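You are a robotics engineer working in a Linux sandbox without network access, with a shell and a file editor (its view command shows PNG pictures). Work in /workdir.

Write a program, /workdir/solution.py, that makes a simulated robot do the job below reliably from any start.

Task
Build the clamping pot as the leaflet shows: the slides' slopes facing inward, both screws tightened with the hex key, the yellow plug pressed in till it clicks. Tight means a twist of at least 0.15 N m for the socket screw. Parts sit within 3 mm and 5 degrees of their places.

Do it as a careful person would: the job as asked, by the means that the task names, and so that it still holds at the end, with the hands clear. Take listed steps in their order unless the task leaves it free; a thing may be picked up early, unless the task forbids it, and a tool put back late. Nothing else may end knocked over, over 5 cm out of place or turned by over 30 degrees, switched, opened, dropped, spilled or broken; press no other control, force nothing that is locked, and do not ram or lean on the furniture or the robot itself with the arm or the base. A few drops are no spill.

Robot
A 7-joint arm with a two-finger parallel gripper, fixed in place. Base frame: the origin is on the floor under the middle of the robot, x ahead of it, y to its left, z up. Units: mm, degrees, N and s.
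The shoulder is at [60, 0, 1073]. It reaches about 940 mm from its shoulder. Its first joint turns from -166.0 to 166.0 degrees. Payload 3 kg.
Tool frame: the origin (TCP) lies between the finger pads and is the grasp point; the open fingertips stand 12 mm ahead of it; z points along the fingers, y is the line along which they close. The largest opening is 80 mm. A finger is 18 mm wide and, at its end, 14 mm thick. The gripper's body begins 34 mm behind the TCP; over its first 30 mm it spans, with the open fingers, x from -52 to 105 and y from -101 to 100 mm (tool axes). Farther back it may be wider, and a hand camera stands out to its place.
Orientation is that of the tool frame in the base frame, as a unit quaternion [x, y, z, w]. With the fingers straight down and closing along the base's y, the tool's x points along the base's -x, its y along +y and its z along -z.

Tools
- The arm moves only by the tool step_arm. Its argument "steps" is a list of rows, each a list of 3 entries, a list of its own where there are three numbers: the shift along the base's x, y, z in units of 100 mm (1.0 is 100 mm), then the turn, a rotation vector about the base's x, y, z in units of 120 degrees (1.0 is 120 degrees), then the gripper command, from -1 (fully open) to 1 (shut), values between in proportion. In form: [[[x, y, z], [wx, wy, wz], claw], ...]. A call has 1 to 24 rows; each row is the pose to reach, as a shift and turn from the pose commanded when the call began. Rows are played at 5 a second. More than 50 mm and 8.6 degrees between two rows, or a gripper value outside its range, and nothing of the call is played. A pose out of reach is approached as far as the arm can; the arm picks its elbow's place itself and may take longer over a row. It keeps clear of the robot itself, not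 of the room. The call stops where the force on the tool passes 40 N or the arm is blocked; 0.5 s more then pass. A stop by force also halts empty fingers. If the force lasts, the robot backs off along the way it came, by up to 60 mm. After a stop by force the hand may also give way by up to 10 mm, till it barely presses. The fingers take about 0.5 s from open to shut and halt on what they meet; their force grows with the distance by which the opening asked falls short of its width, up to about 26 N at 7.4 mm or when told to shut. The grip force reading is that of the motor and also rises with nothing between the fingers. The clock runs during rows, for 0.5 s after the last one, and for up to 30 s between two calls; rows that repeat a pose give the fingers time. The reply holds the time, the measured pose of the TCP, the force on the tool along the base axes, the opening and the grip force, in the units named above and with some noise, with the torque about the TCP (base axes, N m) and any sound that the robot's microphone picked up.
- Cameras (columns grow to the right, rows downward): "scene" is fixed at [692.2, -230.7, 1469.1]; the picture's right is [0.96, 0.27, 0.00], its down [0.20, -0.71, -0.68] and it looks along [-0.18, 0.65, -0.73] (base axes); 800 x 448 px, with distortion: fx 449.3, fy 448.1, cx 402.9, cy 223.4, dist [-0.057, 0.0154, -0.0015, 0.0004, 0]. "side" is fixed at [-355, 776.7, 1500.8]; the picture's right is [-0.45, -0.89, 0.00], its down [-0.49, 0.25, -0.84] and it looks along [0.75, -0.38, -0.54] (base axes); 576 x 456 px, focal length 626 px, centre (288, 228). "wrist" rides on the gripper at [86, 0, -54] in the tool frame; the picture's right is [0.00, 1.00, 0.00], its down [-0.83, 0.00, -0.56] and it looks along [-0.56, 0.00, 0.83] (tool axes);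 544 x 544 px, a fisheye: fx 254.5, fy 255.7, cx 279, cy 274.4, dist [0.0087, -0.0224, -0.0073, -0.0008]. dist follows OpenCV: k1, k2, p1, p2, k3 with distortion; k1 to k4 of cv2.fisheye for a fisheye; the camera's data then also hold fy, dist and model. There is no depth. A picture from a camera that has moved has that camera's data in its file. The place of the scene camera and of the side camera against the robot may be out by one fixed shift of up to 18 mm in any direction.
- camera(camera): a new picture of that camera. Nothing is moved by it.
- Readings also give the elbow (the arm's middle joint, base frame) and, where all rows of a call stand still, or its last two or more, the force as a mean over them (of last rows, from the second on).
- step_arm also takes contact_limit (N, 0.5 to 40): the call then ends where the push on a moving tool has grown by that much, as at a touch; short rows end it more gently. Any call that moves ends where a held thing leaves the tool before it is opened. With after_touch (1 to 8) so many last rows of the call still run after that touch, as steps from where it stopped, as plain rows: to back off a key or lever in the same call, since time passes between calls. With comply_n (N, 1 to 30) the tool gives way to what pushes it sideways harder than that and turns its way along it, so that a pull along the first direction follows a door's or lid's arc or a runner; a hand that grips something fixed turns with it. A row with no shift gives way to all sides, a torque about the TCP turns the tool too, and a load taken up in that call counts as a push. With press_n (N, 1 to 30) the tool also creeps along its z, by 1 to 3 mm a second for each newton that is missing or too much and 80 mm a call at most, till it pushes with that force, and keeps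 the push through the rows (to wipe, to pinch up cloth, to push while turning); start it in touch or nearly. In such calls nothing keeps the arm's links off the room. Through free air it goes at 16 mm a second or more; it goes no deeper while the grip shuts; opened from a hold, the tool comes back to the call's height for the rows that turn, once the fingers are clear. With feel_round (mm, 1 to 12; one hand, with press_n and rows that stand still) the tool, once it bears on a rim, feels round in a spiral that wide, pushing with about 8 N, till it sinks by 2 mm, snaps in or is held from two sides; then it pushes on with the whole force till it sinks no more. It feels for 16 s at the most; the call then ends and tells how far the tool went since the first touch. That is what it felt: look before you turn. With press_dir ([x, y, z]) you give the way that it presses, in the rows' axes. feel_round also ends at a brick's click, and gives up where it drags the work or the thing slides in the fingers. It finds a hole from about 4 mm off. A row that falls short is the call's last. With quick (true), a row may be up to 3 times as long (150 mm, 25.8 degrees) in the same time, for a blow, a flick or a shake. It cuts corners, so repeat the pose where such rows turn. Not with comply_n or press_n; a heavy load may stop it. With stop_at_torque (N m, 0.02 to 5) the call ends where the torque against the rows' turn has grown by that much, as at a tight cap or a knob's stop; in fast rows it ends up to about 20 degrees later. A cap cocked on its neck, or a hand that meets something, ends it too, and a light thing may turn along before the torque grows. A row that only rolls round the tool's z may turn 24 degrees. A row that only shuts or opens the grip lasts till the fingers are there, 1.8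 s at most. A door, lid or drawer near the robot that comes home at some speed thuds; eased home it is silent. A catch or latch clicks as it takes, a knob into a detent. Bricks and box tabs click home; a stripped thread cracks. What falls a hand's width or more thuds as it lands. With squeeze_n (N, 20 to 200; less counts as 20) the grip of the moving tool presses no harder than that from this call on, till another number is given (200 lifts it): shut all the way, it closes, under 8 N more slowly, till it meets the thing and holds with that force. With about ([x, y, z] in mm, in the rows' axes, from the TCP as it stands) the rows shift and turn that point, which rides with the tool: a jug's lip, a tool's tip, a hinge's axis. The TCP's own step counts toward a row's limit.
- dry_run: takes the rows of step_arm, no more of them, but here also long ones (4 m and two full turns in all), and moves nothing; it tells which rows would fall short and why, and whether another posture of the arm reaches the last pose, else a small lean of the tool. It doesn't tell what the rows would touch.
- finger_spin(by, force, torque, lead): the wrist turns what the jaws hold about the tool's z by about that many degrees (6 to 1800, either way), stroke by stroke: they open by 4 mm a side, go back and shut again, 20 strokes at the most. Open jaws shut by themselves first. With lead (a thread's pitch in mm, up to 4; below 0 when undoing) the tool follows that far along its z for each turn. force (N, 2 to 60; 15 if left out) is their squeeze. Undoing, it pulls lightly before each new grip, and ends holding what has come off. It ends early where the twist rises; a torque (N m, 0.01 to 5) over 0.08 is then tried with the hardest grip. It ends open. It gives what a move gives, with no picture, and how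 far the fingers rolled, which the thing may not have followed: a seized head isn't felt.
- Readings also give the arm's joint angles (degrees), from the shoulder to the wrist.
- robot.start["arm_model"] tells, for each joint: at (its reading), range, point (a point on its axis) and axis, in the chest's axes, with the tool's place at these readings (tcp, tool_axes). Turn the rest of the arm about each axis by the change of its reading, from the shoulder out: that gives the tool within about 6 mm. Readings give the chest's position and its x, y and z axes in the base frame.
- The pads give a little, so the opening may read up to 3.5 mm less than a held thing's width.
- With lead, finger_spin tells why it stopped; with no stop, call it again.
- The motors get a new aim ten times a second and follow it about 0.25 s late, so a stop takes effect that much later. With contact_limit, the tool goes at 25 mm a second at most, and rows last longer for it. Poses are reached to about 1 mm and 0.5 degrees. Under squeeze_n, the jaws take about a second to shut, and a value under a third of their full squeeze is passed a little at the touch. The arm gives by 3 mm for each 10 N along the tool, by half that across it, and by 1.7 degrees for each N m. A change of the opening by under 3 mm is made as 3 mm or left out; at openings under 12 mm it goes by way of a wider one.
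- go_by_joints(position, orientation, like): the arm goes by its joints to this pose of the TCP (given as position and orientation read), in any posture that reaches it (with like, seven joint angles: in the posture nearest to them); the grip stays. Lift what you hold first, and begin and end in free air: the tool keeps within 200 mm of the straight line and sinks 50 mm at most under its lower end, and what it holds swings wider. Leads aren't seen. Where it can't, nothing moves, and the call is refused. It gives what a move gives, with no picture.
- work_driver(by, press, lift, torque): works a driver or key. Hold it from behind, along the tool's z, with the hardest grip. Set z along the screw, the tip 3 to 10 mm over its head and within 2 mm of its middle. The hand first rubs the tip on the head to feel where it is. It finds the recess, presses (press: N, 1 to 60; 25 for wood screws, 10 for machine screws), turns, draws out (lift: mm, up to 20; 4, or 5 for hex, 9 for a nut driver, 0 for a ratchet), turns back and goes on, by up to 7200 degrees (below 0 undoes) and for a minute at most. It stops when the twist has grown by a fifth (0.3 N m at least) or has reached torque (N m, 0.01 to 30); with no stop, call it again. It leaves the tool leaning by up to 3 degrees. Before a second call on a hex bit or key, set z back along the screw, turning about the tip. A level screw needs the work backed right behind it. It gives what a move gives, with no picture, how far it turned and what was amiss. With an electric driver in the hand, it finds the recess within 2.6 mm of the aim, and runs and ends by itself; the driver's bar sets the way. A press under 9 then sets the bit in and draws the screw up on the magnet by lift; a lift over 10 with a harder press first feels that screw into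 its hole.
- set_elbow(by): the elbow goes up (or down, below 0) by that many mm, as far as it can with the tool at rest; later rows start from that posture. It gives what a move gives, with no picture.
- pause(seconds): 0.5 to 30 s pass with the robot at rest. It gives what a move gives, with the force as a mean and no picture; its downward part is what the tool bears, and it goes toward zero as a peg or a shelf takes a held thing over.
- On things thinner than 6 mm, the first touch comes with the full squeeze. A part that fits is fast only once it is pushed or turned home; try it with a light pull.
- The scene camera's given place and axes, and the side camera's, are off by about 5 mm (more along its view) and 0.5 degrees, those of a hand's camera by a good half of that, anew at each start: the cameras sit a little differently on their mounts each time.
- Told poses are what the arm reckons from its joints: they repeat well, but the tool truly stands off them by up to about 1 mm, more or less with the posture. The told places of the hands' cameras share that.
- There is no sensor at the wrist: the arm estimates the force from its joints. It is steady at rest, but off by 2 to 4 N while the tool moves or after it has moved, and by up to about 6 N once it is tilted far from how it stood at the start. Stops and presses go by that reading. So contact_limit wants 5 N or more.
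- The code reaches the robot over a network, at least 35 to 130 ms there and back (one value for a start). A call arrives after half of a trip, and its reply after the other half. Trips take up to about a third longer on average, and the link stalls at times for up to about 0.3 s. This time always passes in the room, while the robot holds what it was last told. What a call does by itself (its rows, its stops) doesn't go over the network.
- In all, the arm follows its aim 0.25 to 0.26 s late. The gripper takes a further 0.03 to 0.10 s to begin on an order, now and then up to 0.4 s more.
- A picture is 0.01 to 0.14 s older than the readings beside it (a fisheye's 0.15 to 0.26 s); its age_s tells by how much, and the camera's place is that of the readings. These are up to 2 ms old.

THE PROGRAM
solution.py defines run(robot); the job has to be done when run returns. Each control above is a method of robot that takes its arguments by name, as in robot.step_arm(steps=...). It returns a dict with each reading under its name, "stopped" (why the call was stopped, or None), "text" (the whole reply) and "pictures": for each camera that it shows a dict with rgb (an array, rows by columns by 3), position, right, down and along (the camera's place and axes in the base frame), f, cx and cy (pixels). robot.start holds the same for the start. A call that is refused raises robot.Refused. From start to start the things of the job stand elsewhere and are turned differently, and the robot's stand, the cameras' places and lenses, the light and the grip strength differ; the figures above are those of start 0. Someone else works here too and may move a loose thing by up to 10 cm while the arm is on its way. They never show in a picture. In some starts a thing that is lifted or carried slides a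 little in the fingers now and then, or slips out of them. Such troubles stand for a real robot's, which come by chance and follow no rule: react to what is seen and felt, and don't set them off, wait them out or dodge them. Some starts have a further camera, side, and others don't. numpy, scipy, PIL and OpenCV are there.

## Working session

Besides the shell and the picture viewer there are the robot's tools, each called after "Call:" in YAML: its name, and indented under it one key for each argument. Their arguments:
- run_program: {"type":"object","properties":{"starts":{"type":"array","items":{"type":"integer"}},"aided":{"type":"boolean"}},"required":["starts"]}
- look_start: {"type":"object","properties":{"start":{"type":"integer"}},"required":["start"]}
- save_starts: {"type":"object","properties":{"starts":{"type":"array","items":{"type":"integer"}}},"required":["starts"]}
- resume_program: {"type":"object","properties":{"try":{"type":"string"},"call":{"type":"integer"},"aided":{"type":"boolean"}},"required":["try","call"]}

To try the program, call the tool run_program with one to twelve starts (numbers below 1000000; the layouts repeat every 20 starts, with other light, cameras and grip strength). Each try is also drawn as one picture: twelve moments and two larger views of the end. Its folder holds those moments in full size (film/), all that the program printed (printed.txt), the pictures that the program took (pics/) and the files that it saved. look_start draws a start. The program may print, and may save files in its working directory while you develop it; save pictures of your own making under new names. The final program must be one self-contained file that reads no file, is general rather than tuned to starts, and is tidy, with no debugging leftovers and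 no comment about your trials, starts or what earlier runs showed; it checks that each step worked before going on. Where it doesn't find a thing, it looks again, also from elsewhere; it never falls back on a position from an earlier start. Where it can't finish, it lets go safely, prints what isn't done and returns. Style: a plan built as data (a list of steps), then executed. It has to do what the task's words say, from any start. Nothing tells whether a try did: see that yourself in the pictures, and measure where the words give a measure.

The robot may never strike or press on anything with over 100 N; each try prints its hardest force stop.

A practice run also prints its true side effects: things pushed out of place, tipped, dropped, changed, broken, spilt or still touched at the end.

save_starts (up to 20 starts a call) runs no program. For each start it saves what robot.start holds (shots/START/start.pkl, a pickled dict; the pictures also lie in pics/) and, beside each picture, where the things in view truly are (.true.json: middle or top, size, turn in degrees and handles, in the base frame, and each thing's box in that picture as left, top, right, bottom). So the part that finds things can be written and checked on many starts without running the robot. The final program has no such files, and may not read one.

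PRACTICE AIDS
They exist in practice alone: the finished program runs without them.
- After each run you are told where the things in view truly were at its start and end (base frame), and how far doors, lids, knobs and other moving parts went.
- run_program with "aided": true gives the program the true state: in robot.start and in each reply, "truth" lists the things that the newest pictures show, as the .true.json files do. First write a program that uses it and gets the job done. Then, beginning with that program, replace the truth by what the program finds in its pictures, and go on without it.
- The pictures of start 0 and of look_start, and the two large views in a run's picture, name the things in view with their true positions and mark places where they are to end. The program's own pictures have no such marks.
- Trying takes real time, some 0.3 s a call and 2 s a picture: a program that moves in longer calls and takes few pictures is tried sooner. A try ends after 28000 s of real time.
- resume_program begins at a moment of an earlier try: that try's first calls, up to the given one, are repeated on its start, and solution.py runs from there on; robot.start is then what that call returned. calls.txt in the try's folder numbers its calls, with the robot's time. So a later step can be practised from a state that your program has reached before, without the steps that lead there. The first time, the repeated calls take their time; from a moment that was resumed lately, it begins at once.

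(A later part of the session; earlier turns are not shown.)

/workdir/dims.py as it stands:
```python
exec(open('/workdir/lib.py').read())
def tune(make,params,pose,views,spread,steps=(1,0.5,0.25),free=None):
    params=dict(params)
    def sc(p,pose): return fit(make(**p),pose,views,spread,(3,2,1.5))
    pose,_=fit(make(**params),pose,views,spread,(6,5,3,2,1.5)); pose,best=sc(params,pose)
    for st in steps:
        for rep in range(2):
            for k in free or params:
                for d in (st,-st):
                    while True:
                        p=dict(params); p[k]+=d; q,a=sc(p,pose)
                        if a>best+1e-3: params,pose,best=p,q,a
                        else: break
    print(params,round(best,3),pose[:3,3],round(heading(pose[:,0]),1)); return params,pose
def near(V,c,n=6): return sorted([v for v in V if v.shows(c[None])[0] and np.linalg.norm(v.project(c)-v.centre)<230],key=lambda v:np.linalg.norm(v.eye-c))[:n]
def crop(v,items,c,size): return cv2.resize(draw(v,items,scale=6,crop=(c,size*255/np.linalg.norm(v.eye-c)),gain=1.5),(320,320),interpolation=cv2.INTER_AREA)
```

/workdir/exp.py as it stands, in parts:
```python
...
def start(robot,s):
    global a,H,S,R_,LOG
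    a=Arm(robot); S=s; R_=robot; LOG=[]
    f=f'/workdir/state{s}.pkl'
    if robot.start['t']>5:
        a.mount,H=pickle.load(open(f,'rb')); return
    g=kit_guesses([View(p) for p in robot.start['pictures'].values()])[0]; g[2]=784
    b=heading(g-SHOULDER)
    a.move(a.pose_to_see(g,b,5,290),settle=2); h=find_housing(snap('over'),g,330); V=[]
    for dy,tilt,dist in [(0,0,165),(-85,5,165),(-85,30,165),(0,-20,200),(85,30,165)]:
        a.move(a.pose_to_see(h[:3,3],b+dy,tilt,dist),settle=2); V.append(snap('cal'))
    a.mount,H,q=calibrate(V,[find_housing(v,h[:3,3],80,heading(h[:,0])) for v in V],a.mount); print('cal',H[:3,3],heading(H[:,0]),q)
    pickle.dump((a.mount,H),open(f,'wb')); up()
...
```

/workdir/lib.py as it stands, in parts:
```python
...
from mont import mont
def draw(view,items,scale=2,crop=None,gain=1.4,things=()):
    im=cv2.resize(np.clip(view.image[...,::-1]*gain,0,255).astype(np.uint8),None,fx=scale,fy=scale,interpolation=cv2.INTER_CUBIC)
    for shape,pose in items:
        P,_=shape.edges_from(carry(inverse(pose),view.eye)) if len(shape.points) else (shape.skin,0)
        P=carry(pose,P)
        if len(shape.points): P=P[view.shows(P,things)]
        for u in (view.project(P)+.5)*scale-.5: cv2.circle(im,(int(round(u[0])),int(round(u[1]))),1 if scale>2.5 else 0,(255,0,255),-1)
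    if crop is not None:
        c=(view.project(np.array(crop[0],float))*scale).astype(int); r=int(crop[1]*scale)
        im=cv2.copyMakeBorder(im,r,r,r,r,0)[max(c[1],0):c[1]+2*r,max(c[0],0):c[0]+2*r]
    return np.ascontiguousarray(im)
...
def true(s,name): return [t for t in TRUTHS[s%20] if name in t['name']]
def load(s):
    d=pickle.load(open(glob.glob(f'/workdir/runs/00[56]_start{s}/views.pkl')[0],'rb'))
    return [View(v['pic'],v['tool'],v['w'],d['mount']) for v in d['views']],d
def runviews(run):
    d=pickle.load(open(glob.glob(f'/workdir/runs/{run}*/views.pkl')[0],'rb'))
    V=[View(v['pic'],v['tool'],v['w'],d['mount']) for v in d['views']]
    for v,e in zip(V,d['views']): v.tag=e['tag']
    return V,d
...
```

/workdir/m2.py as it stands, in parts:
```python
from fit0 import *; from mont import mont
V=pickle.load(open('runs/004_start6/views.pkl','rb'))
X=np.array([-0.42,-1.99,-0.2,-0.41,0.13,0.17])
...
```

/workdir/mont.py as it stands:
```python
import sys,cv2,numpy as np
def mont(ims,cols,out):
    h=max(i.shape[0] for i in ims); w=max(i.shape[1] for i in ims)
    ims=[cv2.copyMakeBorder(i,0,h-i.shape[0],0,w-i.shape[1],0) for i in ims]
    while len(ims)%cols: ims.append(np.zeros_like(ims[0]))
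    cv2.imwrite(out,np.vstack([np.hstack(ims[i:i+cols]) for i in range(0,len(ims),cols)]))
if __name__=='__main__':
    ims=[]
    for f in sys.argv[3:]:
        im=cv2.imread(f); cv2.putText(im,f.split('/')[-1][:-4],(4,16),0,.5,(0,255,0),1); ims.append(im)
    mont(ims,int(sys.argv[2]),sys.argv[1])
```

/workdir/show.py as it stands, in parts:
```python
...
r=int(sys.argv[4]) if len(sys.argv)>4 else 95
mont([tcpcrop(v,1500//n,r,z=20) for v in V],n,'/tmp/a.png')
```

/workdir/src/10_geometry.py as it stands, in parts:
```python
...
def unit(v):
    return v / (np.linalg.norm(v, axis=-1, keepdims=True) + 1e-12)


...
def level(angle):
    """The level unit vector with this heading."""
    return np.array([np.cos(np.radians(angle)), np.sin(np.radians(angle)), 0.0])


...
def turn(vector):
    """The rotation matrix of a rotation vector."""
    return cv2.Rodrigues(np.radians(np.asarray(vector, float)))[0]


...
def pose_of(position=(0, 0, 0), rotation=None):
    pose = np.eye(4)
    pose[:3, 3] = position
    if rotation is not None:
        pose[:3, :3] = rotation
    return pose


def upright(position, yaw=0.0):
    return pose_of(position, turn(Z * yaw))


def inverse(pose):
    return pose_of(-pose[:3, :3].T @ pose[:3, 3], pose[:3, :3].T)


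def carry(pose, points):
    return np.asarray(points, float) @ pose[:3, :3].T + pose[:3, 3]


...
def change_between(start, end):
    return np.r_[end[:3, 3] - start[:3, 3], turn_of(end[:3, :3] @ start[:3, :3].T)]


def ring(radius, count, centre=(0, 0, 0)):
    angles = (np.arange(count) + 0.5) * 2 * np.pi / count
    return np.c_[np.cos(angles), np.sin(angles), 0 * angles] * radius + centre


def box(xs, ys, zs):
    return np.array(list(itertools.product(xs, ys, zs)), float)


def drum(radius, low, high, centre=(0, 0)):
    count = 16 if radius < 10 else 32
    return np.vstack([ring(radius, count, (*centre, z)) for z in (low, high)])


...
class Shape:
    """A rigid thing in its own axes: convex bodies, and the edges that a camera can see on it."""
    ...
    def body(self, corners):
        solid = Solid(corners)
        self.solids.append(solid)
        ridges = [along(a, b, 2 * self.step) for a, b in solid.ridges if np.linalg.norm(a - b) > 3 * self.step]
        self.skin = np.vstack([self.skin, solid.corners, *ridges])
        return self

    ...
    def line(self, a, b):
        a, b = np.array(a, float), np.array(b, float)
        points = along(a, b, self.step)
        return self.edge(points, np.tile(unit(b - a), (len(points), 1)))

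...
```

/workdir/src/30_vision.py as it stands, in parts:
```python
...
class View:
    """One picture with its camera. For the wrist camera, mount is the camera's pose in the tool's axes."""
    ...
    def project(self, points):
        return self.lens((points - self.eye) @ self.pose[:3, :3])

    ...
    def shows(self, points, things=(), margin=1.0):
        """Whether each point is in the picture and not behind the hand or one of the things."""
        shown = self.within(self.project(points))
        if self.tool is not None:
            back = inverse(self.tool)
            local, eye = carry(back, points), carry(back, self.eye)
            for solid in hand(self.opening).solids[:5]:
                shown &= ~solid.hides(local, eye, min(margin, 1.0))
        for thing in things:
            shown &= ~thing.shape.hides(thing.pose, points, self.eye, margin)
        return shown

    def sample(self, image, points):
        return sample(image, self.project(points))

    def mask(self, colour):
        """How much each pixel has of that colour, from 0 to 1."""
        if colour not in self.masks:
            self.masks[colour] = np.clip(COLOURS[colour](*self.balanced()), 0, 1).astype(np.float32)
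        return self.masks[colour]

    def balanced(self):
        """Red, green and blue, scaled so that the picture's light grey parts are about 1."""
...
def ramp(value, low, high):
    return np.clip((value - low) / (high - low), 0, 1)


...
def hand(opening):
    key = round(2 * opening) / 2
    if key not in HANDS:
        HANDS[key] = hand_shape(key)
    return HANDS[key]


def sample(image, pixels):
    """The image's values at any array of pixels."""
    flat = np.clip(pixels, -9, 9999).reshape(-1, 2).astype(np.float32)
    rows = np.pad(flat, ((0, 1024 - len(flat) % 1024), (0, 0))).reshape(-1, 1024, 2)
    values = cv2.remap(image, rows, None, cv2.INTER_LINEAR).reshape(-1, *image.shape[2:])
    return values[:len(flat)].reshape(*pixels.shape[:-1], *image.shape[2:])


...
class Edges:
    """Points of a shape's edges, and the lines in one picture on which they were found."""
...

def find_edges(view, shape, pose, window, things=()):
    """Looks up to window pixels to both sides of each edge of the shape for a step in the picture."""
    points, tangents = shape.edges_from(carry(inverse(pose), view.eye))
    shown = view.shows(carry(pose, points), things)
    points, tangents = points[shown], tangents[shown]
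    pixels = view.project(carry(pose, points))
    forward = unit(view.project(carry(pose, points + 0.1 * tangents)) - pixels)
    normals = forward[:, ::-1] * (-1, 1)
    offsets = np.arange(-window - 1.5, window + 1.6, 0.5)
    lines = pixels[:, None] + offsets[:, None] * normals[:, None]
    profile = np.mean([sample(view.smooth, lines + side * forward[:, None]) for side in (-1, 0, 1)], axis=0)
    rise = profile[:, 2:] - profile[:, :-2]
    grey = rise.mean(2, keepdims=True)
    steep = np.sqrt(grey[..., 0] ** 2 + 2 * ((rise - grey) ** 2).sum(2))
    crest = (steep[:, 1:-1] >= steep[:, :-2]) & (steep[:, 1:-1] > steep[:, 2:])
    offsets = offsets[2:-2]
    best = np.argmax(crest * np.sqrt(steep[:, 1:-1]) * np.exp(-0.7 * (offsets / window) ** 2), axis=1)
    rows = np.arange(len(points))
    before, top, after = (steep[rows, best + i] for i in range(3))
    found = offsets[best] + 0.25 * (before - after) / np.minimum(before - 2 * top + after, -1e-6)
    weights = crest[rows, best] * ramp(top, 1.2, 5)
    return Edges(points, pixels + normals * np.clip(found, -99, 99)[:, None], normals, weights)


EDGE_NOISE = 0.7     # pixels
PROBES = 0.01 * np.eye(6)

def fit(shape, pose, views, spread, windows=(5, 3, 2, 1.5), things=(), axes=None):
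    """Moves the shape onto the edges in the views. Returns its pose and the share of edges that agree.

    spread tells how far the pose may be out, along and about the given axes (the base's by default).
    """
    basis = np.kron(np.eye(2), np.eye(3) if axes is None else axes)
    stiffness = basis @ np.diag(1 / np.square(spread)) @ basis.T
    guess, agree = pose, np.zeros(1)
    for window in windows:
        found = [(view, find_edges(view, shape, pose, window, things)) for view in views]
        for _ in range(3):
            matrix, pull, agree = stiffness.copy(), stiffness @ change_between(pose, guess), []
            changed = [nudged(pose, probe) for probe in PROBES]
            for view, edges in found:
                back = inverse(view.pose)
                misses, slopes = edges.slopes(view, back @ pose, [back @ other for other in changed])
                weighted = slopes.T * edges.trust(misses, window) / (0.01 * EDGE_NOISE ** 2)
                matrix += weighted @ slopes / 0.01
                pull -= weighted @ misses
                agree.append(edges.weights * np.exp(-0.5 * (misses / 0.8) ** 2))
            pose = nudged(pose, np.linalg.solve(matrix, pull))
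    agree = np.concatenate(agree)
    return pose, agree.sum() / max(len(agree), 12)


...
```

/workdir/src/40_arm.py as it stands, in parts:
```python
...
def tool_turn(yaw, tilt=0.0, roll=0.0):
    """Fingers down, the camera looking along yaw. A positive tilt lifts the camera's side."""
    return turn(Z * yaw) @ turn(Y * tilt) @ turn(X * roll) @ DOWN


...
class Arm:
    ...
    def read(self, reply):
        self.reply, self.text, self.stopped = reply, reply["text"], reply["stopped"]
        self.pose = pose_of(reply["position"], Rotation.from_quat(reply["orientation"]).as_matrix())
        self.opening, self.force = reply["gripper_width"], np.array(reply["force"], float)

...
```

Call:
resume_program:
  try: "013_start14"
  call: 196

```text
start 14: the program ran to its end; ended at 504 s after 60 calls; force stops 1, the hardest at 40 N; side effects: none; picture: runs/014_start14/film.png
truly, at the start (base frame, mm): pot housing middle [575.0, 348.0, 762.0], turned 69.0 degrees; bronze slide middle [371.0, 460.0, 760.0], turned -47.0 degrees; die spring middle [410.0, 417.0, 760.0], turned 43.0 degrees; bronze slide middle [407.0, 494.0, 760.0], turned -47.0 degrees; die spring middle [447.0, 451.0, 760.0], turned 43.0 degrees; bronze slide middle [412.0, 565.0, 748.0], turned -134.0 degrees; die spring middle [483.0, 485.0, 760.0], turned 43.0 degrees; bronze slide middle [374.0, 541.0, 748.0], turned -136.0 degrees; die spring middle [520.0, 519.0, 760.0], turned 43.0 degrees; centre bush middle [663.0, 167.0, 779.0], turned -39.0 degrees; pot cover middle [755.0, 208.0, 780.0], turned -39.0 degrees; dowel pin middle [601.0, 101.0, 761.0], turned -39.0 degrees; dowel pin middle [632.0, 76.0, 761.0], turned -39.0 degrees; socket screw middle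 [629.0, 136.0, 763.0], turned -39.0 degrees; socket screw middle [660.0, 110.0, 763.0], turned -39.0 degrees; chip plug middle [680.0, 37.0, 766.0], turned -39.0 degrees
truly, at the end (base frame, mm): pot housing middle [575.0, 348.0, 762.0], turned 69.0 degrees; die spring middle [410.0, 417.0, 760.0], turned 43.0 degrees; die spring middle [447.0, 451.0, 760.0], turned 43.0 degrees; bronze slide middle [412.0, 565.0, 748.0], turned -134.0 degrees; die spring middle [483.0, 485.0, 760.0], turned 43.0 degrees; bronze slide middle [374.0, 541.0, 748.0], turned -136.0 degrees; die spring middle [520.0, 519.0, 760.0], turned 43.0 degrees; centre bush middle [575.0, 349.0, 787.0], turned -21.0 degrees; pot cover middle [575.0, 349.0, 800.0], turned 69.0 degrees; dowel pin middle [556.0, 390.0, 787.0], turned -15.0 degrees; dowel pin middle [594.0, 306.0, 788.0], turned -20.0 degrees; socket screw middle [617.0, 367.0, 794.0], turned -131.0 degrees; socket screw middle [660.0, 110.0, 763.0], turned -39.0 degrees; chip plug middle [575.0, 349.0, 818.0], turned -131.0 degrees; clamping pot leaflet middle [806.0, 495.0, 873.0], turned -43.0 degrees; cover board middle [712.0, 155.0, 764.0], turned -39.0 degrees
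{'stopped': None, 'text': 'every row is in reach', 'every row is in reach': ''}
at inH [-258.51 -204.09   -5.66] F [0.  0.3 1.1] w 51.6 0.1 stop: stopped in row 9: the force on the tool passed its limit at 40 N (the readings are from after the stop); the c | stops so far: 3, the hardest at 40 N
grip inH [-258.74 -204.07   -5.66] F [-0.3 -0.2  0.3] w 36.3 38.9 stop:  | mean force: [-0.35, -0.02, 0.95] / stops so far: 3, the hardest at 40 N
plug inH [ 2.88  2.76 53.16] F [-0.6  1.5  3.6] w 36.3 39.0 stop: stopped in row 5: the force on the tool changed by as much as was asked; the commanded pose now lies on the ro | stops so far: 3, the hardest at 40 N
[ 0.81  0.71 34.32]
touch inH [ 0.86 -0.14 56.84] F [-1.1 -1.9  5.3] w 16.2 0.0 stop:  | stops so far: 3, the hardest at 40 N
press inH [ 0.91 -0.01 55.74] F [-10.2  -7.   28.1] w 16.2 0.7 stop:  | mean force: [-9.6, -6.58, 26.17] / heard: snap / stops so far: 3, the hardest at 40 N
450 0 True -105 [14.6, 25.6, 16.6, 110.9, -5.2, 89.6, 4.7] every row is in reach
450 60 True -133 [20.9, 17.8, 22.1, 124.9, -37.9, 77.9, -24.4] every row is in reach
450 120 True 18 [17.4, 2.0, 22.2, 148.7, -79.0, 43.4, -43.1] every row is in reach
450 180 True 75 [-70.2, 42.7, 84.8, 153.5, -139.5, 30.1, -78.3] every row is in reach
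450 240 True 18 [-76.7, 72.5, 75.5, 150.4, -65.2, 27.0, -38.9] every row is in reach
450 300 True -58 [-51.2, 45.1, 71.2, 127.5, -7.1, 65.8, 59.6] every row is in reach
600 0 True -20 [1.5, 66.1, 53.8, 60.1, -35.4, 117.4, 19.5] every row is in reach
600 60 True -99 [0.3, 55.3, 56.8, 86.5, -65.5, 107.3, -21.7] every row is in reach
600 120 True -88 [-20.9, 42.9, 66.3, 121.4, -96.9, 74.2, -51.8] every row is in reach
600 180 True -15 [-42.2, 48.5, 67.7, 127.3, -128.2, 27.9, -89.9] every row is in reach
600 240 True -121 [-53.0, 77.3, 75.4, 123.8, -57.5, 31.6, -41.4] every row is in reach
600 300 True -55 [-24.9, 57.7, 58.9, 91.9, -9.1, 78.3, 63.3] every row is in reach
720 0 False 101 [13.5, 75.1, 45.4, 27.4, -23.8, 119.3, 32.4] would fall short: row 3, 4, 5 (row 3: the arm is stretched; short by 9
720 60 False 19 [40.2, 68.7, -14.4, 30.5, -6.1, 109.0, -30.6] would fall short: row 5, 6, 7 (row 5: the arm is stretched; short by 9
720 300 False 19 [16.2, 70.7, 21.9, 28.8, 5.4, 107.0, 41.0] would fall short: row 5, 6, 7 (row 5: the arm is stretched; short by 4
```

```bash
cd /workdir
cat > t1.py <<'E'
exec(open('lib.py').read())
ims=[]
for s in range(20):
    d=pickle.load(open(f'shots/{s}/start.pkl','rb')); h=np.array([*true(s,'housing')[0]['centre'][:2],740.])
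    W=[View(d['pictures']['scene'])]
    if s!=14: V,_=load(s); W=[V[0],V[8],V[9],V[11],V[12],V[13],V[14]]+W
    xs,ys=np.meshgrid(np.arange(-520,430,2.4),np.arange(330,-300,-2.4)); P=h+xs[...,None]*level(-45)+ys[...,None]*level(45)
    best=np.full(xs.shape,1e9); im=np.zeros((*xs.shape,3))
    for v in W:
        ok=v.shows(P.reshape(-1,3)).reshape(xs.shape); c=np.where(ok,np.linalg.norm((P-v.eye)[...,:2],axis=-1)+(1000 if v.tool is None else 0),1e9)
        if v.tool is not None: c[carry(inverse(v.tool),P)[...,0]<-0.3*carry(inverse(v.tool),P)[...,2]+20]=1e9
        m=c<best; best[m]=c[m]; im[m]=v.sample(np.dstack(v.balanced()[::-1]),P)[m]*150
    im=np.clip(im,0,255).astype(np.uint8); cv2.putText(im,str(s),(3,20),0,.7,(0,0,255),2); ims.append(im)
mont(ims,4,'/tmp/a.png')
E
python3 t1.py && echo ok
```

```text
ok
```

View /tmp/a.png

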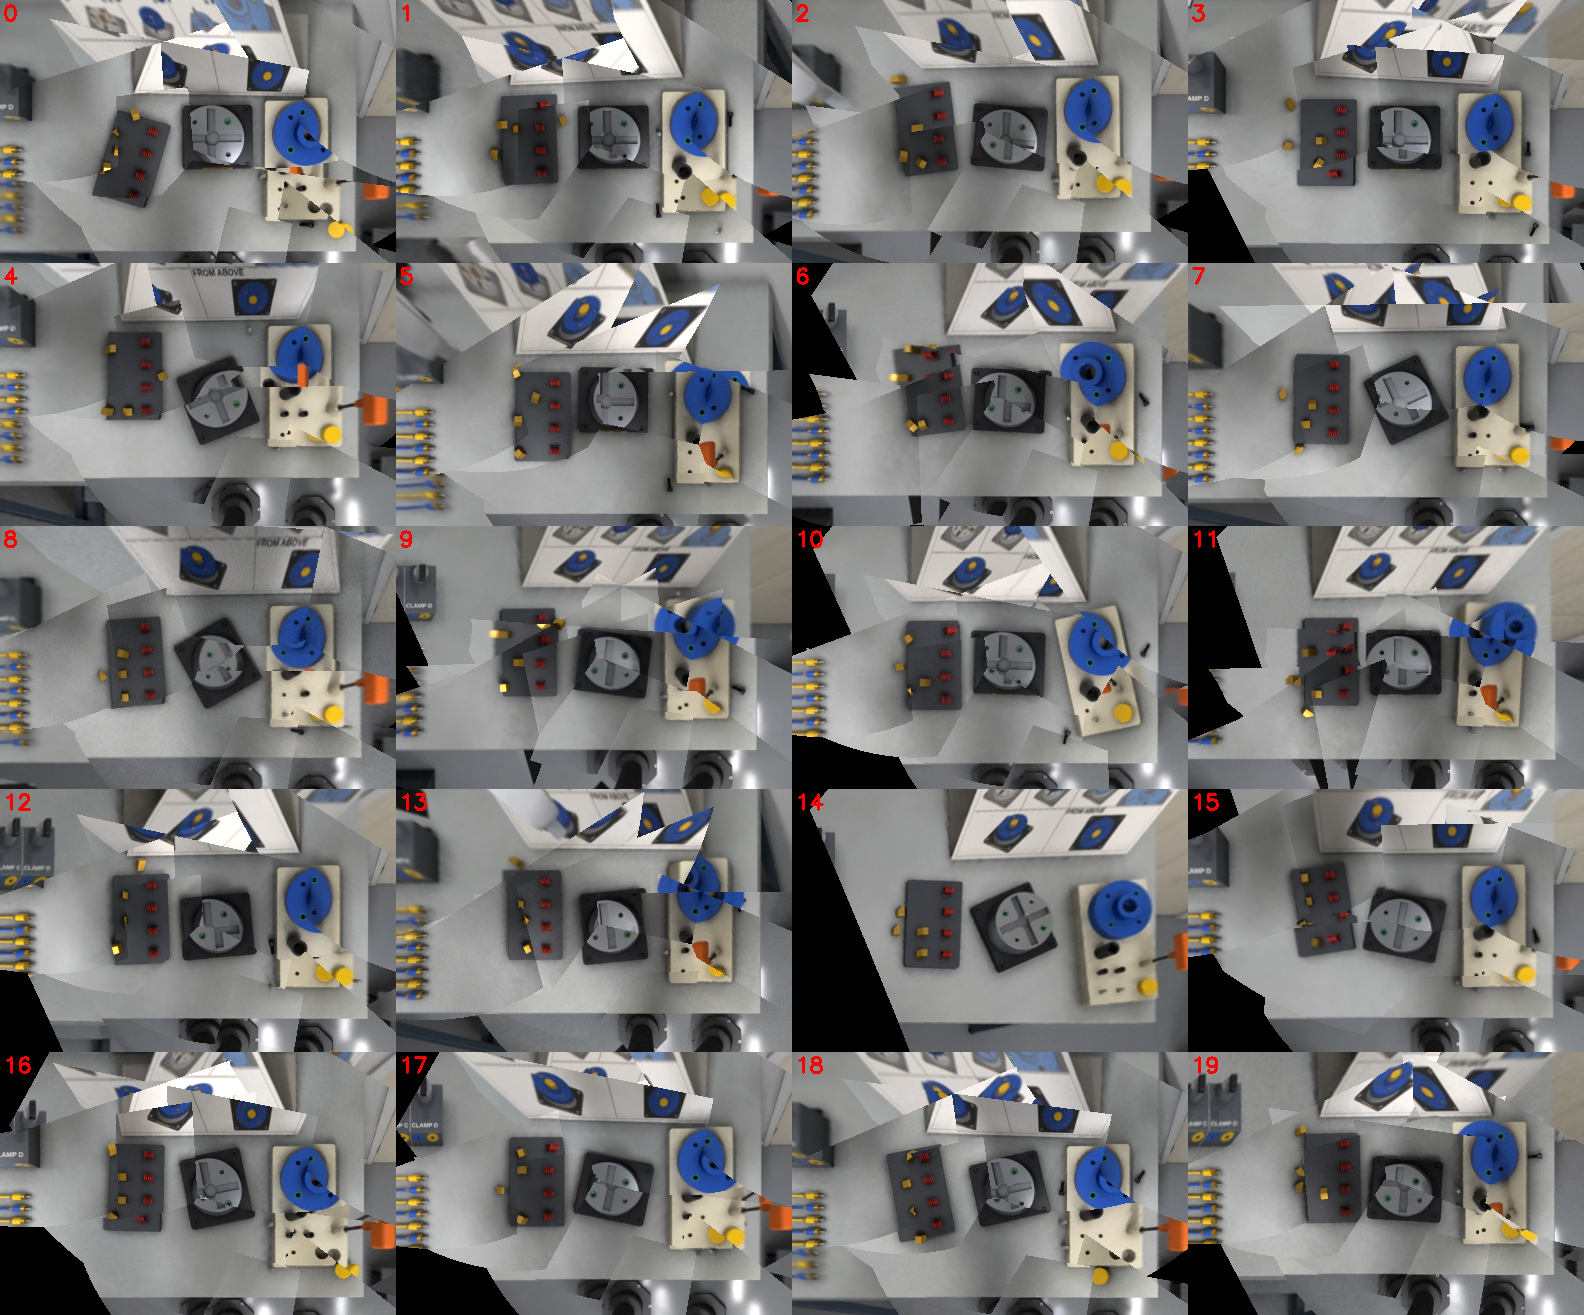

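```bash
cd /workdir && grep -h -o '{"name": "[^}]*\(leaflet\|valve\|manifold\|board\)[^}]*}' -r shots runs/*/pics 2>/dev/null | sort -u | cut -c1-200 | head -12; cat > t1.py <<'E'
exec(open('lib.py').read())
seen=set()
for f in glob.glob('runs/*/views.pkl'):
    d=pickle.load(open(f,'rb'))
    if not isinstance(d,dict): continue
    for v in d['views']:
        for t in v.get('truth') or []:
            if t['name'].split()[-1] not in ('housing','slide','spring','bush','cover','pin','screw','plug'):
                k=(f[5:16],t['name'])
                if k not in seen: seen.add(k); print(k,t['centre'],t['size'],t['yaw'],t['tilt'],t['foot_top_z'])
E
python3 t1.py | head -30
```

```text
('005_start6/', 'slide board') [385.0, 516.0, 748.0] [130.0, 205.0, 16.0] -37.0 0 [740.0, 756.0]
('005_start6/', 'cover board') [644.0, 198.0, 764.0] [160.0, 280.0, 48.0] -45.0 0 [740.0, 788.0]
('005_start6/', 'orange hex key') [638.0, 121.0, 799.0] [76.0, 18.0, 106.0] 45.0 0 [746.0, 852.0]
```

```bash
cd /workdir && cat > t1.py <<'E'
exec(open('dims.py').read())
V,d=load(0); ims=[]
def leaf(w,h,lean):
    up=np.array([0,np.sin(np.radians(lean)),np.cos(np.radians(lean))]); s=Shape(6)
    c=[X*x+up*u for x in(-w/2,w/2) for u in (0,h)]
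    s.body(c+[p+Y*3 for p in c]); s.line(c[0],c[2]).line(c[0],c[1]).line(c[2],c[3]).line(c[1],c[3]); return s
st=pickle.load(open('shots/0/start.pkl','rb')); S=[View(st['pictures'][k]) for k in ('scene','side')]
h=d['housing'][:3,3]*[1,1,0]+Z*740
P=upright(h+level(45)*107+level(-45)*10,-45)
W=[V[i] for i in (0,1,2,3,5,8,11,12)]+S[:1]
P,_=fit(leaf(400,300,30),P,W,[20,20,.1,.1,.1,3],(20,15,10,6,4))
p,q=tune(leaf,dict(w=400,h=300,lean=30),P,W,[20,20,2,.1,.1,3],steps=(8,4,2,1))
mont([cv2.resize(draw(v,[(leaf(**p),q)],scale=3,gain=1),(500,500),interpolation=cv2.INTER_AREA) for v in [W[i] for i in (0,2,3,5,6)]+S[:1]],3,'/tmp/a.png')
E
python3 t1.py && echo ok
```

```text
{'w': 407, 'h': 256, 'lean': 30} 0.778 [694.32 513.39 746.7 ] -46.2
ok
```

View /tmp/a.png

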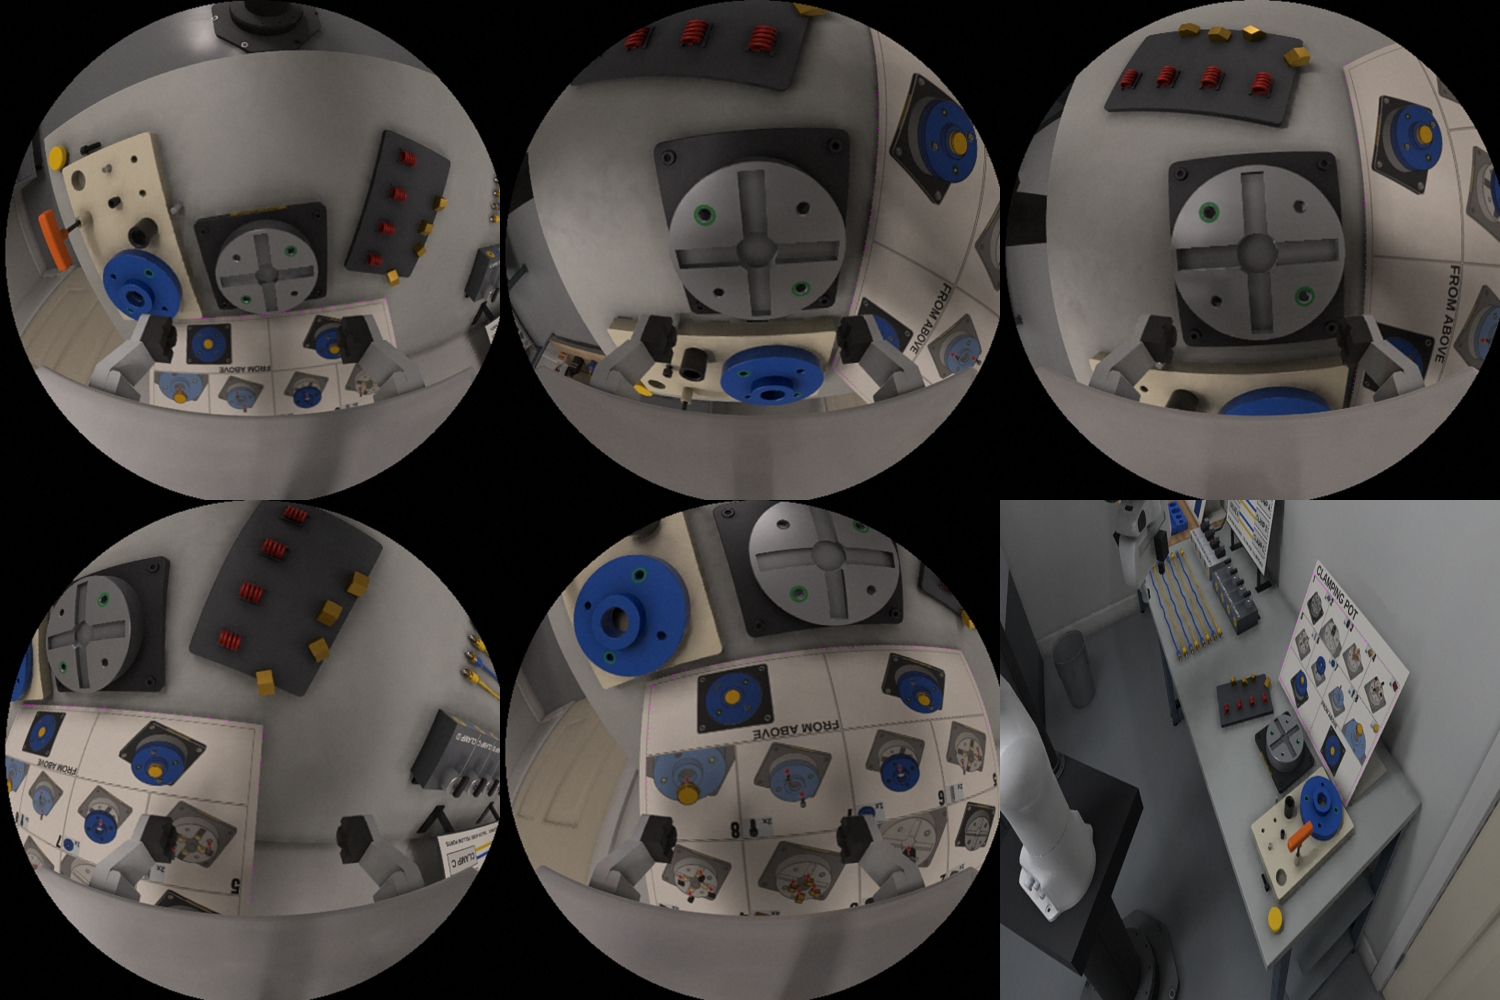

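```bash
cd /workdir
python3 - <<'E'
s=open('src/10_geometry.py').read()
a=s.index("def drum(")
s=s[:a]+'''def drum(radius, low, high, chamfer=0.0):
    rims = {(radius - chamfer, low), (radius, low + chamfer), (radius, high - chamfer), (radius - chamfer, high)}
    return np.vstack([ring(r, 16 if radius < 10 else 32, Z * z) for r, z in sorted(rims)])


def along(a, b, step):
    count = max(1, int(round(np.linalg.norm(b - a) / step)))
    return a + (b - a) * ((np.arange(count) + 0.5) / count)[:, None]


class Solid:
    """A convex body."""

    def __init__(self, corners):
        hull = ConvexHull(corners)
        self.corners = hull.points[hull.vertices]
        self.triangles = hull.points[hull.simplices]
        self.planes, face = np.unique(hull.equations.round(5), axis=0, return_inverse=True)
        self.middle = (self.corners.min(0) + self.corners.max(0)) / 2
        self.radius = np.linalg.norm(self.corners - self.middle, axis=1).max()
        self.ridges = [(*hull.points[np.delete(hull.simplices[i], k)], (face.flat[i], face.flat[j]))
                       for (i, k), j in np.ndenumerate(hull.neighbors)
                       if i < j and hull.equations[i, :3] @ hull.equations[j, :3] < 0.9999]

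    def gaps(self, points):
        """How far each point lies outside each face."""
        return points @ self.planes[:, :3].T + self.planes[:, 3]

    def hides(self, points, eye, margin):
        """Whether the body, grown by margin, stands between each point and the eye."""
        hidden = np.zeros(len(points), bool)
        beside = np.linalg.norm(self.middle - eye) ** 2 - (unit(points - eye) @ (self.middle - eye)) ** 2
        near = beside < (self.radius + 2 * abs(margin)) ** 2
        if near.any():
            start = self.gaps(points[near]) - margin
            rate = self.gaps(eye) - margin - start + 1e-12
            crossing = -start / rate
            enters = np.where(rate < 0, crossing, 0).max(1, initial=0)
            hidden[near] = enters < np.where(rate > 0, crossing, 1).min(1, initial=1)
        return hidden

    def tops(self, pose, points):
        """The height of the body's top over each of the points, which lie at height 0; 0 where it is not there."""
        gaps, rate = self.gaps(carry(inverse(pose), points)), self.planes[:, :3] @ pose[2, :3] + 1e-9
        top = (-gaps[..., rate > 0] / rate[rate > 0]).min(-1)
        return top * (top >= (-gaps[..., rate < 0] / rate[rate < 0]).max(-1))

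    def skin(self, step):
        """Points all over the surface, no more than about step apart."""
        points = []
        for a, b, c in self.triangles:
            count = int(max(np.linalg.norm(side) for side in (a - b, b - c, c - a)) / step * 1.5) + 1
            u, v = np.array([(i, j) for i in range(count + 1) for j in range(count + 1 - i)]).T[:, :, None] / count
            points.append(a + u * (b - a) + v * (c - a))
        points = np.vstack([self.corners, *points])
        first = np.unique((points / step).round(), axis=0, return_index=True)[1]
        return np.vstack([self.corners, points[first]])


class Shape:
    """A rigid thing in its own axes: convex bodies, and the edges that a camera can see on it."""

    def __init__(self, step=2.0):
        self.step = step
        self.solids, self.outlines = [], []
        self.points, self.tangents = np.zeros((2, 0, 3))

    @property
    def corners(self):
        return np.vstack([solid.corners for solid in self.solids])

    def body(self, corners):
        self.solids.append(Solid(corners))
        return self

    def outlined(self, corners):
        """A body whose outline shows, wherever it is seen from."""
        solid = self.body(corners).solids[-1]
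        samples = [(point, unit(b - a), faces) for a, b, faces in solid.ridges for point in along(a, b, self.step)]
        self.outlines.append((solid, *map(np.array, zip(*samples))))
        return self

    def line(self, a, b):
        a, b = np.array(a, float), np.array(b, float)
        points = along(a, b, self.step)
        return self.edge(points, np.tile(unit(b - a), (len(points), 1)))

    def circle(self, radius, centre):
        points = ring(radius, max(16, int(2 * np.pi * radius / self.step)))
        return self.edge(points + centre, unit(np.cross(Z, points)))

    def edge(self, points, tangents):
        self.points, self.tangents = np.vstack([self.points, points]), np.vstack([self.tangents, tangents])
        return self

    def hides(self, pose, points, eye, margin):
        back = inverse(pose)
        points, eye = carry(back, points), carry(back, eye)
        return np.any([solid.hides(points, eye, margin) for solid in self.solids], axis=0)

    def edges_from(self, eye, outline_only=False):
        """Points and tangents of the edges that show from the eye. An outline runs with the body on its left."""
        points, tangents = ([], []) if outline_only else ([self.points], [self.tangents])
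        for solid, spots, ways, faces in self.outlines:
            facing = solid.gaps(eye)[faces] > 0
            spots, ways = (array[facing[:, 0] != facing[:, 1]] for array in (spots, ways))
            points.append(spots)
            tangents.append(ways * np.sign((np.cross(spots - eye, ways) * (spots - solid.middle)).sum(1))[:, None])
        points, tangents = np.vstack(points), np.vstack(tangents)
        shown = ~self.hides(np.eye(4), points, eye, -0.12)
        if outline_only:
            shown &= ~self.hides(np.eye(4), points + 60 * unit(points - eye), eye, -0.4)
        return points[shown], tangents[shown]
'''
open('src/10_geometry.py','w').write(s)

s=open('src/30_vision.py').read()
a=s.index("def find_edges("); b=s.index("EDGE_NOISE =")
s=s[:a]+'''def find_edges(view, shape, pose, window, things=(), colour=None):
    """Looks up to window pixels to both sides of each edge of the shape for a step in the picture.

    With a colour, it looks along the outline for the place where that colour ends.
    """
    points, tangents = shape.edges_from(carry(inverse(pose), view.eye), colour is not None)
    shown = view.shows(carry(pose, points), things)
    points, tangents = points[shown], tangents[shown]
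    pixels = view.project(carry(pose, points))
    forward = unit(view.project(carry(pose, points + 0.1 * tangents)) - pixels)
    normals = forward[:, ::-1] * (-1, 1)
    offsets = np.arange(-window - 1.5, window + 1.6, 0.5)
    lines = pixels[:, None] + offsets[:, None] * normals[:, None]
    image = view.smooth if colour is None else view.mask(colour)
    profile = sample(image, np.array([lines + side * forward[:, None] for side in (-1, 0, 1)])).mean(0)
    rise = profile[:, 2:] - profile[:, :-2]
    if colour is None:
        grey = rise.mean(2, keepdims=True)
        steep = np.sqrt(grey[..., 0] ** 2 + 2 * ((rise - grey) ** 2).sum(2))
    else:
        steep = np.maximum(-25 * rise, 0)
    crest = (steep[:, 1:-1] >= steep[:, :-2]) & (steep[:, 1:-1] > steep[:, 2:])
    offsets = offsets[2:-2]
    best = np.argmax(crest * np.sqrt(steep[:, 1:-1]) * np.exp(-0.7 * (offsets / window) ** 2), axis=1)
    rows = np.arange(len(points))
    before, top, after = (steep[rows, best + i] for i in range(3))
    found = offsets[best] + 0.25 * (before - after) / np.minimum(before - 2 * top + after, -1e-6)
    weights = crest[rows, best] * ramp(top, 1.2, 5)
    return Edges(points, pixels + normals * np.clip(found, -99, 99)[:, None], normals, weights)


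'''+s[b:]
s=s.replace("things=(), axes=None):\n    \"\"\"Moves","things=(), axes=None, colour=None):\n    \"\"\"Moves").replace("find_edges(view, shape, pose, window, things)) for view in views]","find_edges(view, shape, pose, window, things, colour)) for view in views]")
s=s.replace("hand(self.opening).solids[:5]","hand(self.opening).solids")
open('src/30_vision.py','w').write(s)
E
cat > src/20_shapes.py <<'E'


# ---------------------------------------------------------------- the things and their sizes

BENCH_GUESS = 740.0          # the height at which the first look for the kit is aimed
HOUSING_HEIGHT, TRAY_HEIGHT, MAT_HEIGHT = 44.5, 24.0, 12.0
HOLE = 32.5                  # the dowel and screw holes lie at (+-HOLE, +-HOLE)
DOWEL_HOLES = [(HOLE, HOLE), (-HOLE, -HOLE)]
SCREW_HOLES = [(HOLE, -HOLE), (-HOLE, HOLE)]
COVER_DISC, COVER_HEIGHT = 17.5, 31.5
TRAY_HOLES = [(-52, -69), (-12, -69), (-52, -112.5), (-12, -112.5)]
PLUG_POCKET, KEY_HOLDER = (48, -112), (48, -58)
LEAFLET_UP = turn(X * -30) @ Z


def housing_shape():
    """Its origin is the middle of its top face."""
    shape = Shape(2.5).body(drum(65, -HOUSING_HEIGHT, 0)).circle(65, (0, 0, 0))
    shape.body(box((-85, 85), (-75, 75), (-HOUSING_HEIGHT, 12 - HOUSING_HEIGHT)))
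    for quarter in range(4):
        arm = turn(Z * 90 * quarter)
        for a, b in (((17, 8.2), (58, 8.2)), ((17, -8.2), (58, -8.2)), ((59.45, -7), (59.45, 7))):
            shape.line(arm @ (*a, 0), arm @ (*b, 0))
    for hole in DOWEL_HOLES:
        shape.circle(7.5, (*hole, 0))
    return shape


def slab_shape(width, length, height):
    """Its origin is the middle of its top face."""
    shape = Shape(6).body(box((-width / 2, width / 2), (-length / 2, length / 2), (-height, 0)))
    for side in (-0.5, 0.5):
        shape.line((side * width, 7 - length / 2, 0), (side * width, length / 2 - 7, 0))
        shape.line((7 - width / 2, side * length, 0), (width / 2 - 7, side * length, 0))
    return shape


def tray_shape():
    shape = slab_shape(160, 280, TRAY_HEIGHT).body(drum(8, 0, 24) + (*KEY_HOLDER, 0))
    for hole in TRAY_HOLES:
        shape.circle(4.5, (*hole, 0))
    return shape


def leaflet_shape():
    """Its origin is the middle of its foot, and it leans back toward y."""
    face = np.array([X * x + LEAFLET_UP * up for x in (-212, 212) for up in (0, 308)])
    shape = Shape(8).body(np.vstack([face, face[1::2] * (1, 1, 0)]))
    for a, b in ((0, 1), (0, 2), (2, 3)):
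        shape.line(face[a], face[b])
    return shape


def cover_shape():
    """Its origin is the middle of its underside."""
    shape = Shape(2.5).outlined(drum(65, 0, COVER_DISC)).outlined(drum(27, COVER_DISC, COVER_HEIGHT))
    for hole in DOWEL_HOLES:
        shape.circle(7.5, (*hole, COVER_DISC))
    for hole in SCREW_HOLES:
        shape.circle(4.5, (*hole, COVER_DISC))
    return shape.circle(15.25, (0, 0, COVER_HEIGHT)).circle(27, (0, 0, COVER_HEIGHT))


def slide_shape():
    """Its origin is the middle of its box, and its slope looks along -x."""
    profile = ((11, -8), (11, 8), (-1, 8), (-11, -2), (-11, -8))
    shape = Shape(1.5).outlined([(x, y, z) for x, z in profile for y in (-8, 8)])
    for a, b, _ in shape.solids[0].ridges:
        shape.line(a, b)
    return shape


def key_shape():
    """Its origin is its tip, and its handle lies along x."""
    handle = [box((-x, x), (-y, y), (97 - z, 97 + z)) for x, y, z in ((38, 5, 5), (34, 9, 6), (34, 6, 9))]
    return Shape(2.0).outlined(np.vstack(handle)).outlined(drum(6.5, 76, 89))


def hand_shape(opening):
    """The two fingers and the hand's body, in the tool's axes."""
    shape = Shape()
    for side in (1, -1):
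        def at(xs, ys, zs):
            return box(xs, side * (opening / 2 + np.array(ys)), zs)
        shape.body(at((-9, 9), (0, 14), (-6, 12)))
        shape.body(np.vstack([at((-9, 9), (8, 14), (-6,)), at((-10.5, 10.5), (14, 26.5), (-22,)),
                              at((-10.5, 10.5), (3, 26.5), (-34,))]))
    return shape.body(np.vstack([box((-21, 21), (-102, 102), (-100, -34)), box((-30, 30), (-35, 35), (-100,))]))


HOUSING, TRAY, MAT = housing_shape(), tray_shape(), slab_shape(130, 205, MAT_HEIGHT)
LEAFLET, COVER, SLIDE, KEY = leaflet_shape(), cover_shape(), slide_shape(), key_shape()
BUSH = Shape(1.5).outlined(drum(14.7, 0, 30, 0.6)).circle(10.5, (0, 0, 30))
SPRING = Shape(1.5).outlined(drum(8, -10.5, 10.5, 1.0))
PIN = Shape(1.0).outlined(drum(4, 0, 30, 1.0))
SCREW = Shape(1.0).outlined(drum(4, 0, 26, 0.8)).outlined(drum(6.5, 25, 33, 0.5))
PLUG = Shape(2.0).outlined(drum(15, 0, 9, 1.0)).outlined(drum(19, 7.5, 19, 1.2))
KEY_SHAFT = Shape(1.5).outlined(drum(3.2, 0, 76, 0.5))
E
python3 - <<'E'
s=open('/workdir/lib.py').read()
s=s.replace("def draw(view,items,scale=2,crop=None,gain=1.4,things=()):","def draw(view,items,scale=2,crop=None,gain=1.4,things=(),outline=False):")
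s=s.replace("P,_=shape.edges_from(carry(inverse(pose),view.eye)) if len(shape.points) else (shape.skin,0)","P,_=shape.edges_from(carry(inverse(pose),view.eye),outline)").replace("if len(shape.points): P=P[view.shows(P,things)]","P=P[view.shows(P,things)]")
open('/workdir/lib.py','w').write(s)
s=open('/workdir/dims.py').read()
s=s.replace("free=None):","free=None,colour=None):").replace("spread,(3,2,1.5))","spread,(3,2,1.5),colour=colour)").replace("(6,5,3,2,1.5))","(6,5,3,2,1.5),colour=colour)")
open('/workdir/dims.py','w').write(s)
E
cat > t1.py <<'E'
exec(open('dims.py').read())
ims=[]
def show(W,sh,q,c,size): ims.extend(crop(v,[(sh,q)],carry(q,c),size) for v in W)
V,d=runviews('012'); t=true(14,'cover')[0]; T=upright(t['centre'],t['yaw'])@pose_of((0,-68,-16)); K=T@upright((48,-58,-18),90)
def key(L,w,h,c,e,r,z): return Shape(2).outlined(np.vstack([box((-x,x),(-y,y),(97-z,97+z)) for x,y,z in ((L,w-e,h-e),(L-e,w,h-c),(L-e,w-c,h))])).outlined(drum(r,z,89))
p,q=tune(key,dict(L=38,w=9,h=9,c=3,e=4,r=6.5,z=76),K,V[:3],[3,3,2,1,1,5],colour='orange'); print(change_between(K,q)); show(V[:3],key(**p),q,Z*90,55)
def plug(r,t,c,rs): return Shape(2).outlined(drum(rs,0,t+2,1)).outlined(drum(r,t,19,c))
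V13,_=runviews('013'); W=V[:4]+[v for v in V13 if v.tag=='pre']
p,q=tune(plug,dict(r=19,t=7.5,c=1.2,rs=15),T@pose_of((48,-112,-7)),W,[3,3,.3,.1,.1,.1],colour='yellow',free='rtc'); show([W[1],W[3]],plug(**p),q,Z*10,30)
W,_=runviews('014'); v=W[1]; 
p,q=tune(plug,p,v.tool@inverse(pose_of((0,0,0),tool_turn(0,30)))@pose_of((0,0,-19)),[v],[5,5,5,3,3,3],colour='yellow',free=['rs','t']); show([v],plug(**p),q,Z*10,30)
V,_=runviews('007'); W=[v for v in V if v.tag=='pre'][:2]; c=np.array(true(14,'bush')[0]['centre'])-Z*15
def bush(r,c,ri): return Shape(1.5).outlined(drum(r,0,30,c)).circle(ri,(0,0,30))
p,q=tune(bush,dict(r=14.7,c=.6,ri=10.5),upright(c),W,[3,3,1,.1,.1,.1],steps=(.4,.2)); show(W,bush(**p),q,Z*15,28)
V,_=runviews('011'); W=[v for v in V if v.tag=='held']
def pin(r,c): return Shape(1).outlined(drum(r,0,30,c))
p,q=tune(pin,dict(r=4,c=1.),W[0].tool@pose_of((0,0,32),DOWN),W[:1],[.3,1,.3,1,1,.1],steps=(.4,.2)); show(W[:1],pin(**p),q,Z*15,20)
def scr(r,c,R,C): return Shape(1).outlined(drum(r,0,26,c)).outlined(drum(R,25,33,C))
p,q=tune(scr,dict(r=4,c=.8,R=6.5,C=.5),W[3].tool@pose_of((0,0,36),DOWN),W[3:4],[.3,1,.3,1,1,.1],steps=(.4,.2)); show(W[3:4],scr(**p),q,Z*15,20)
D=pickle.load(open('runs/004_start6/views.pkl','rb')); m=pickle.load(open('m6.pkl','rb'))
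if not isinstance(m,np.ndarray): m=[x for x in (m.values() if isinstance(m,dict) else m) if getattr(x,'shape',0)==(4,4)][0]
V=[View(p,pose_of(p['tcp'],Rotation.from_quat(p['q']).as_matrix()),p['w'],m) for p in D]
def spr(r,L,c): return Shape(1.5).outlined(drum(r,-L,L,c))
for t in true(6,'spring')[1:3]:
    c=np.array(t['centre']); W=near(V[25:41],c,5)
    p,q=tune(spr,dict(r=8,L=10.5,c=1.),upright(c,t['yaw'])@pose_of(rotation=turn(X*90)),W,[3,3,1,.5,.5,5],colour='red',steps=(.4,.2)); print(c); show(W[:2],spr(**p),q,Z*0,18)
mont(ims,5,'/tmp/a.png')
E
time python3 t1.py
```

```text
{'L': 33, 'w': 3.25, 'h': 8.25, 'c': 3, 'e': 4, 'r': 6.5, 'z': 75.5} 0.121 [714.74  80.19 745.13] 54.6
[ 1.74  0.31 -0.87 -0.7  -0.05  3.6 ]
{'r': 19.5, 't': 9.75, 'c': 1.2, 'rs': 15} 0.806 [680.93  36.7  755.3 ] -39.0
{'r': 19.5, 't': 8.75, 'c': 1.2, 'rs': 15} 0.939 [649.33  21.68 900.65] -155.4
{'r': 14.7, 'c': 1.2, 'ri': 10.1} 0.719 [664.02 167.06 763.25] 0.0
{'r': 4, 'c': 1.9999999999999998} 0.807 [601.94 102.02 791.16] 10.6
{'r': 4, 'c': 1.2000000000000002, 'R': 7.300000000000001, 'C': 0.9} 0.946 [630.97 135.73 792.01] 13.5
{'r': 8.0, 'L': 9.899999999999999, 'c': 1.2} 0.763 [391.99 478.24 759.75] 52.1
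[392. 479. 760.]
{'r': 8, 'L': 10.1, 'c': 1.0} 0.714 [422.42 518.1  759.58] 52.2
[423. 518. 760.]
real	0m8.269s
user	0m8.079s
sys	0m0.419s
```

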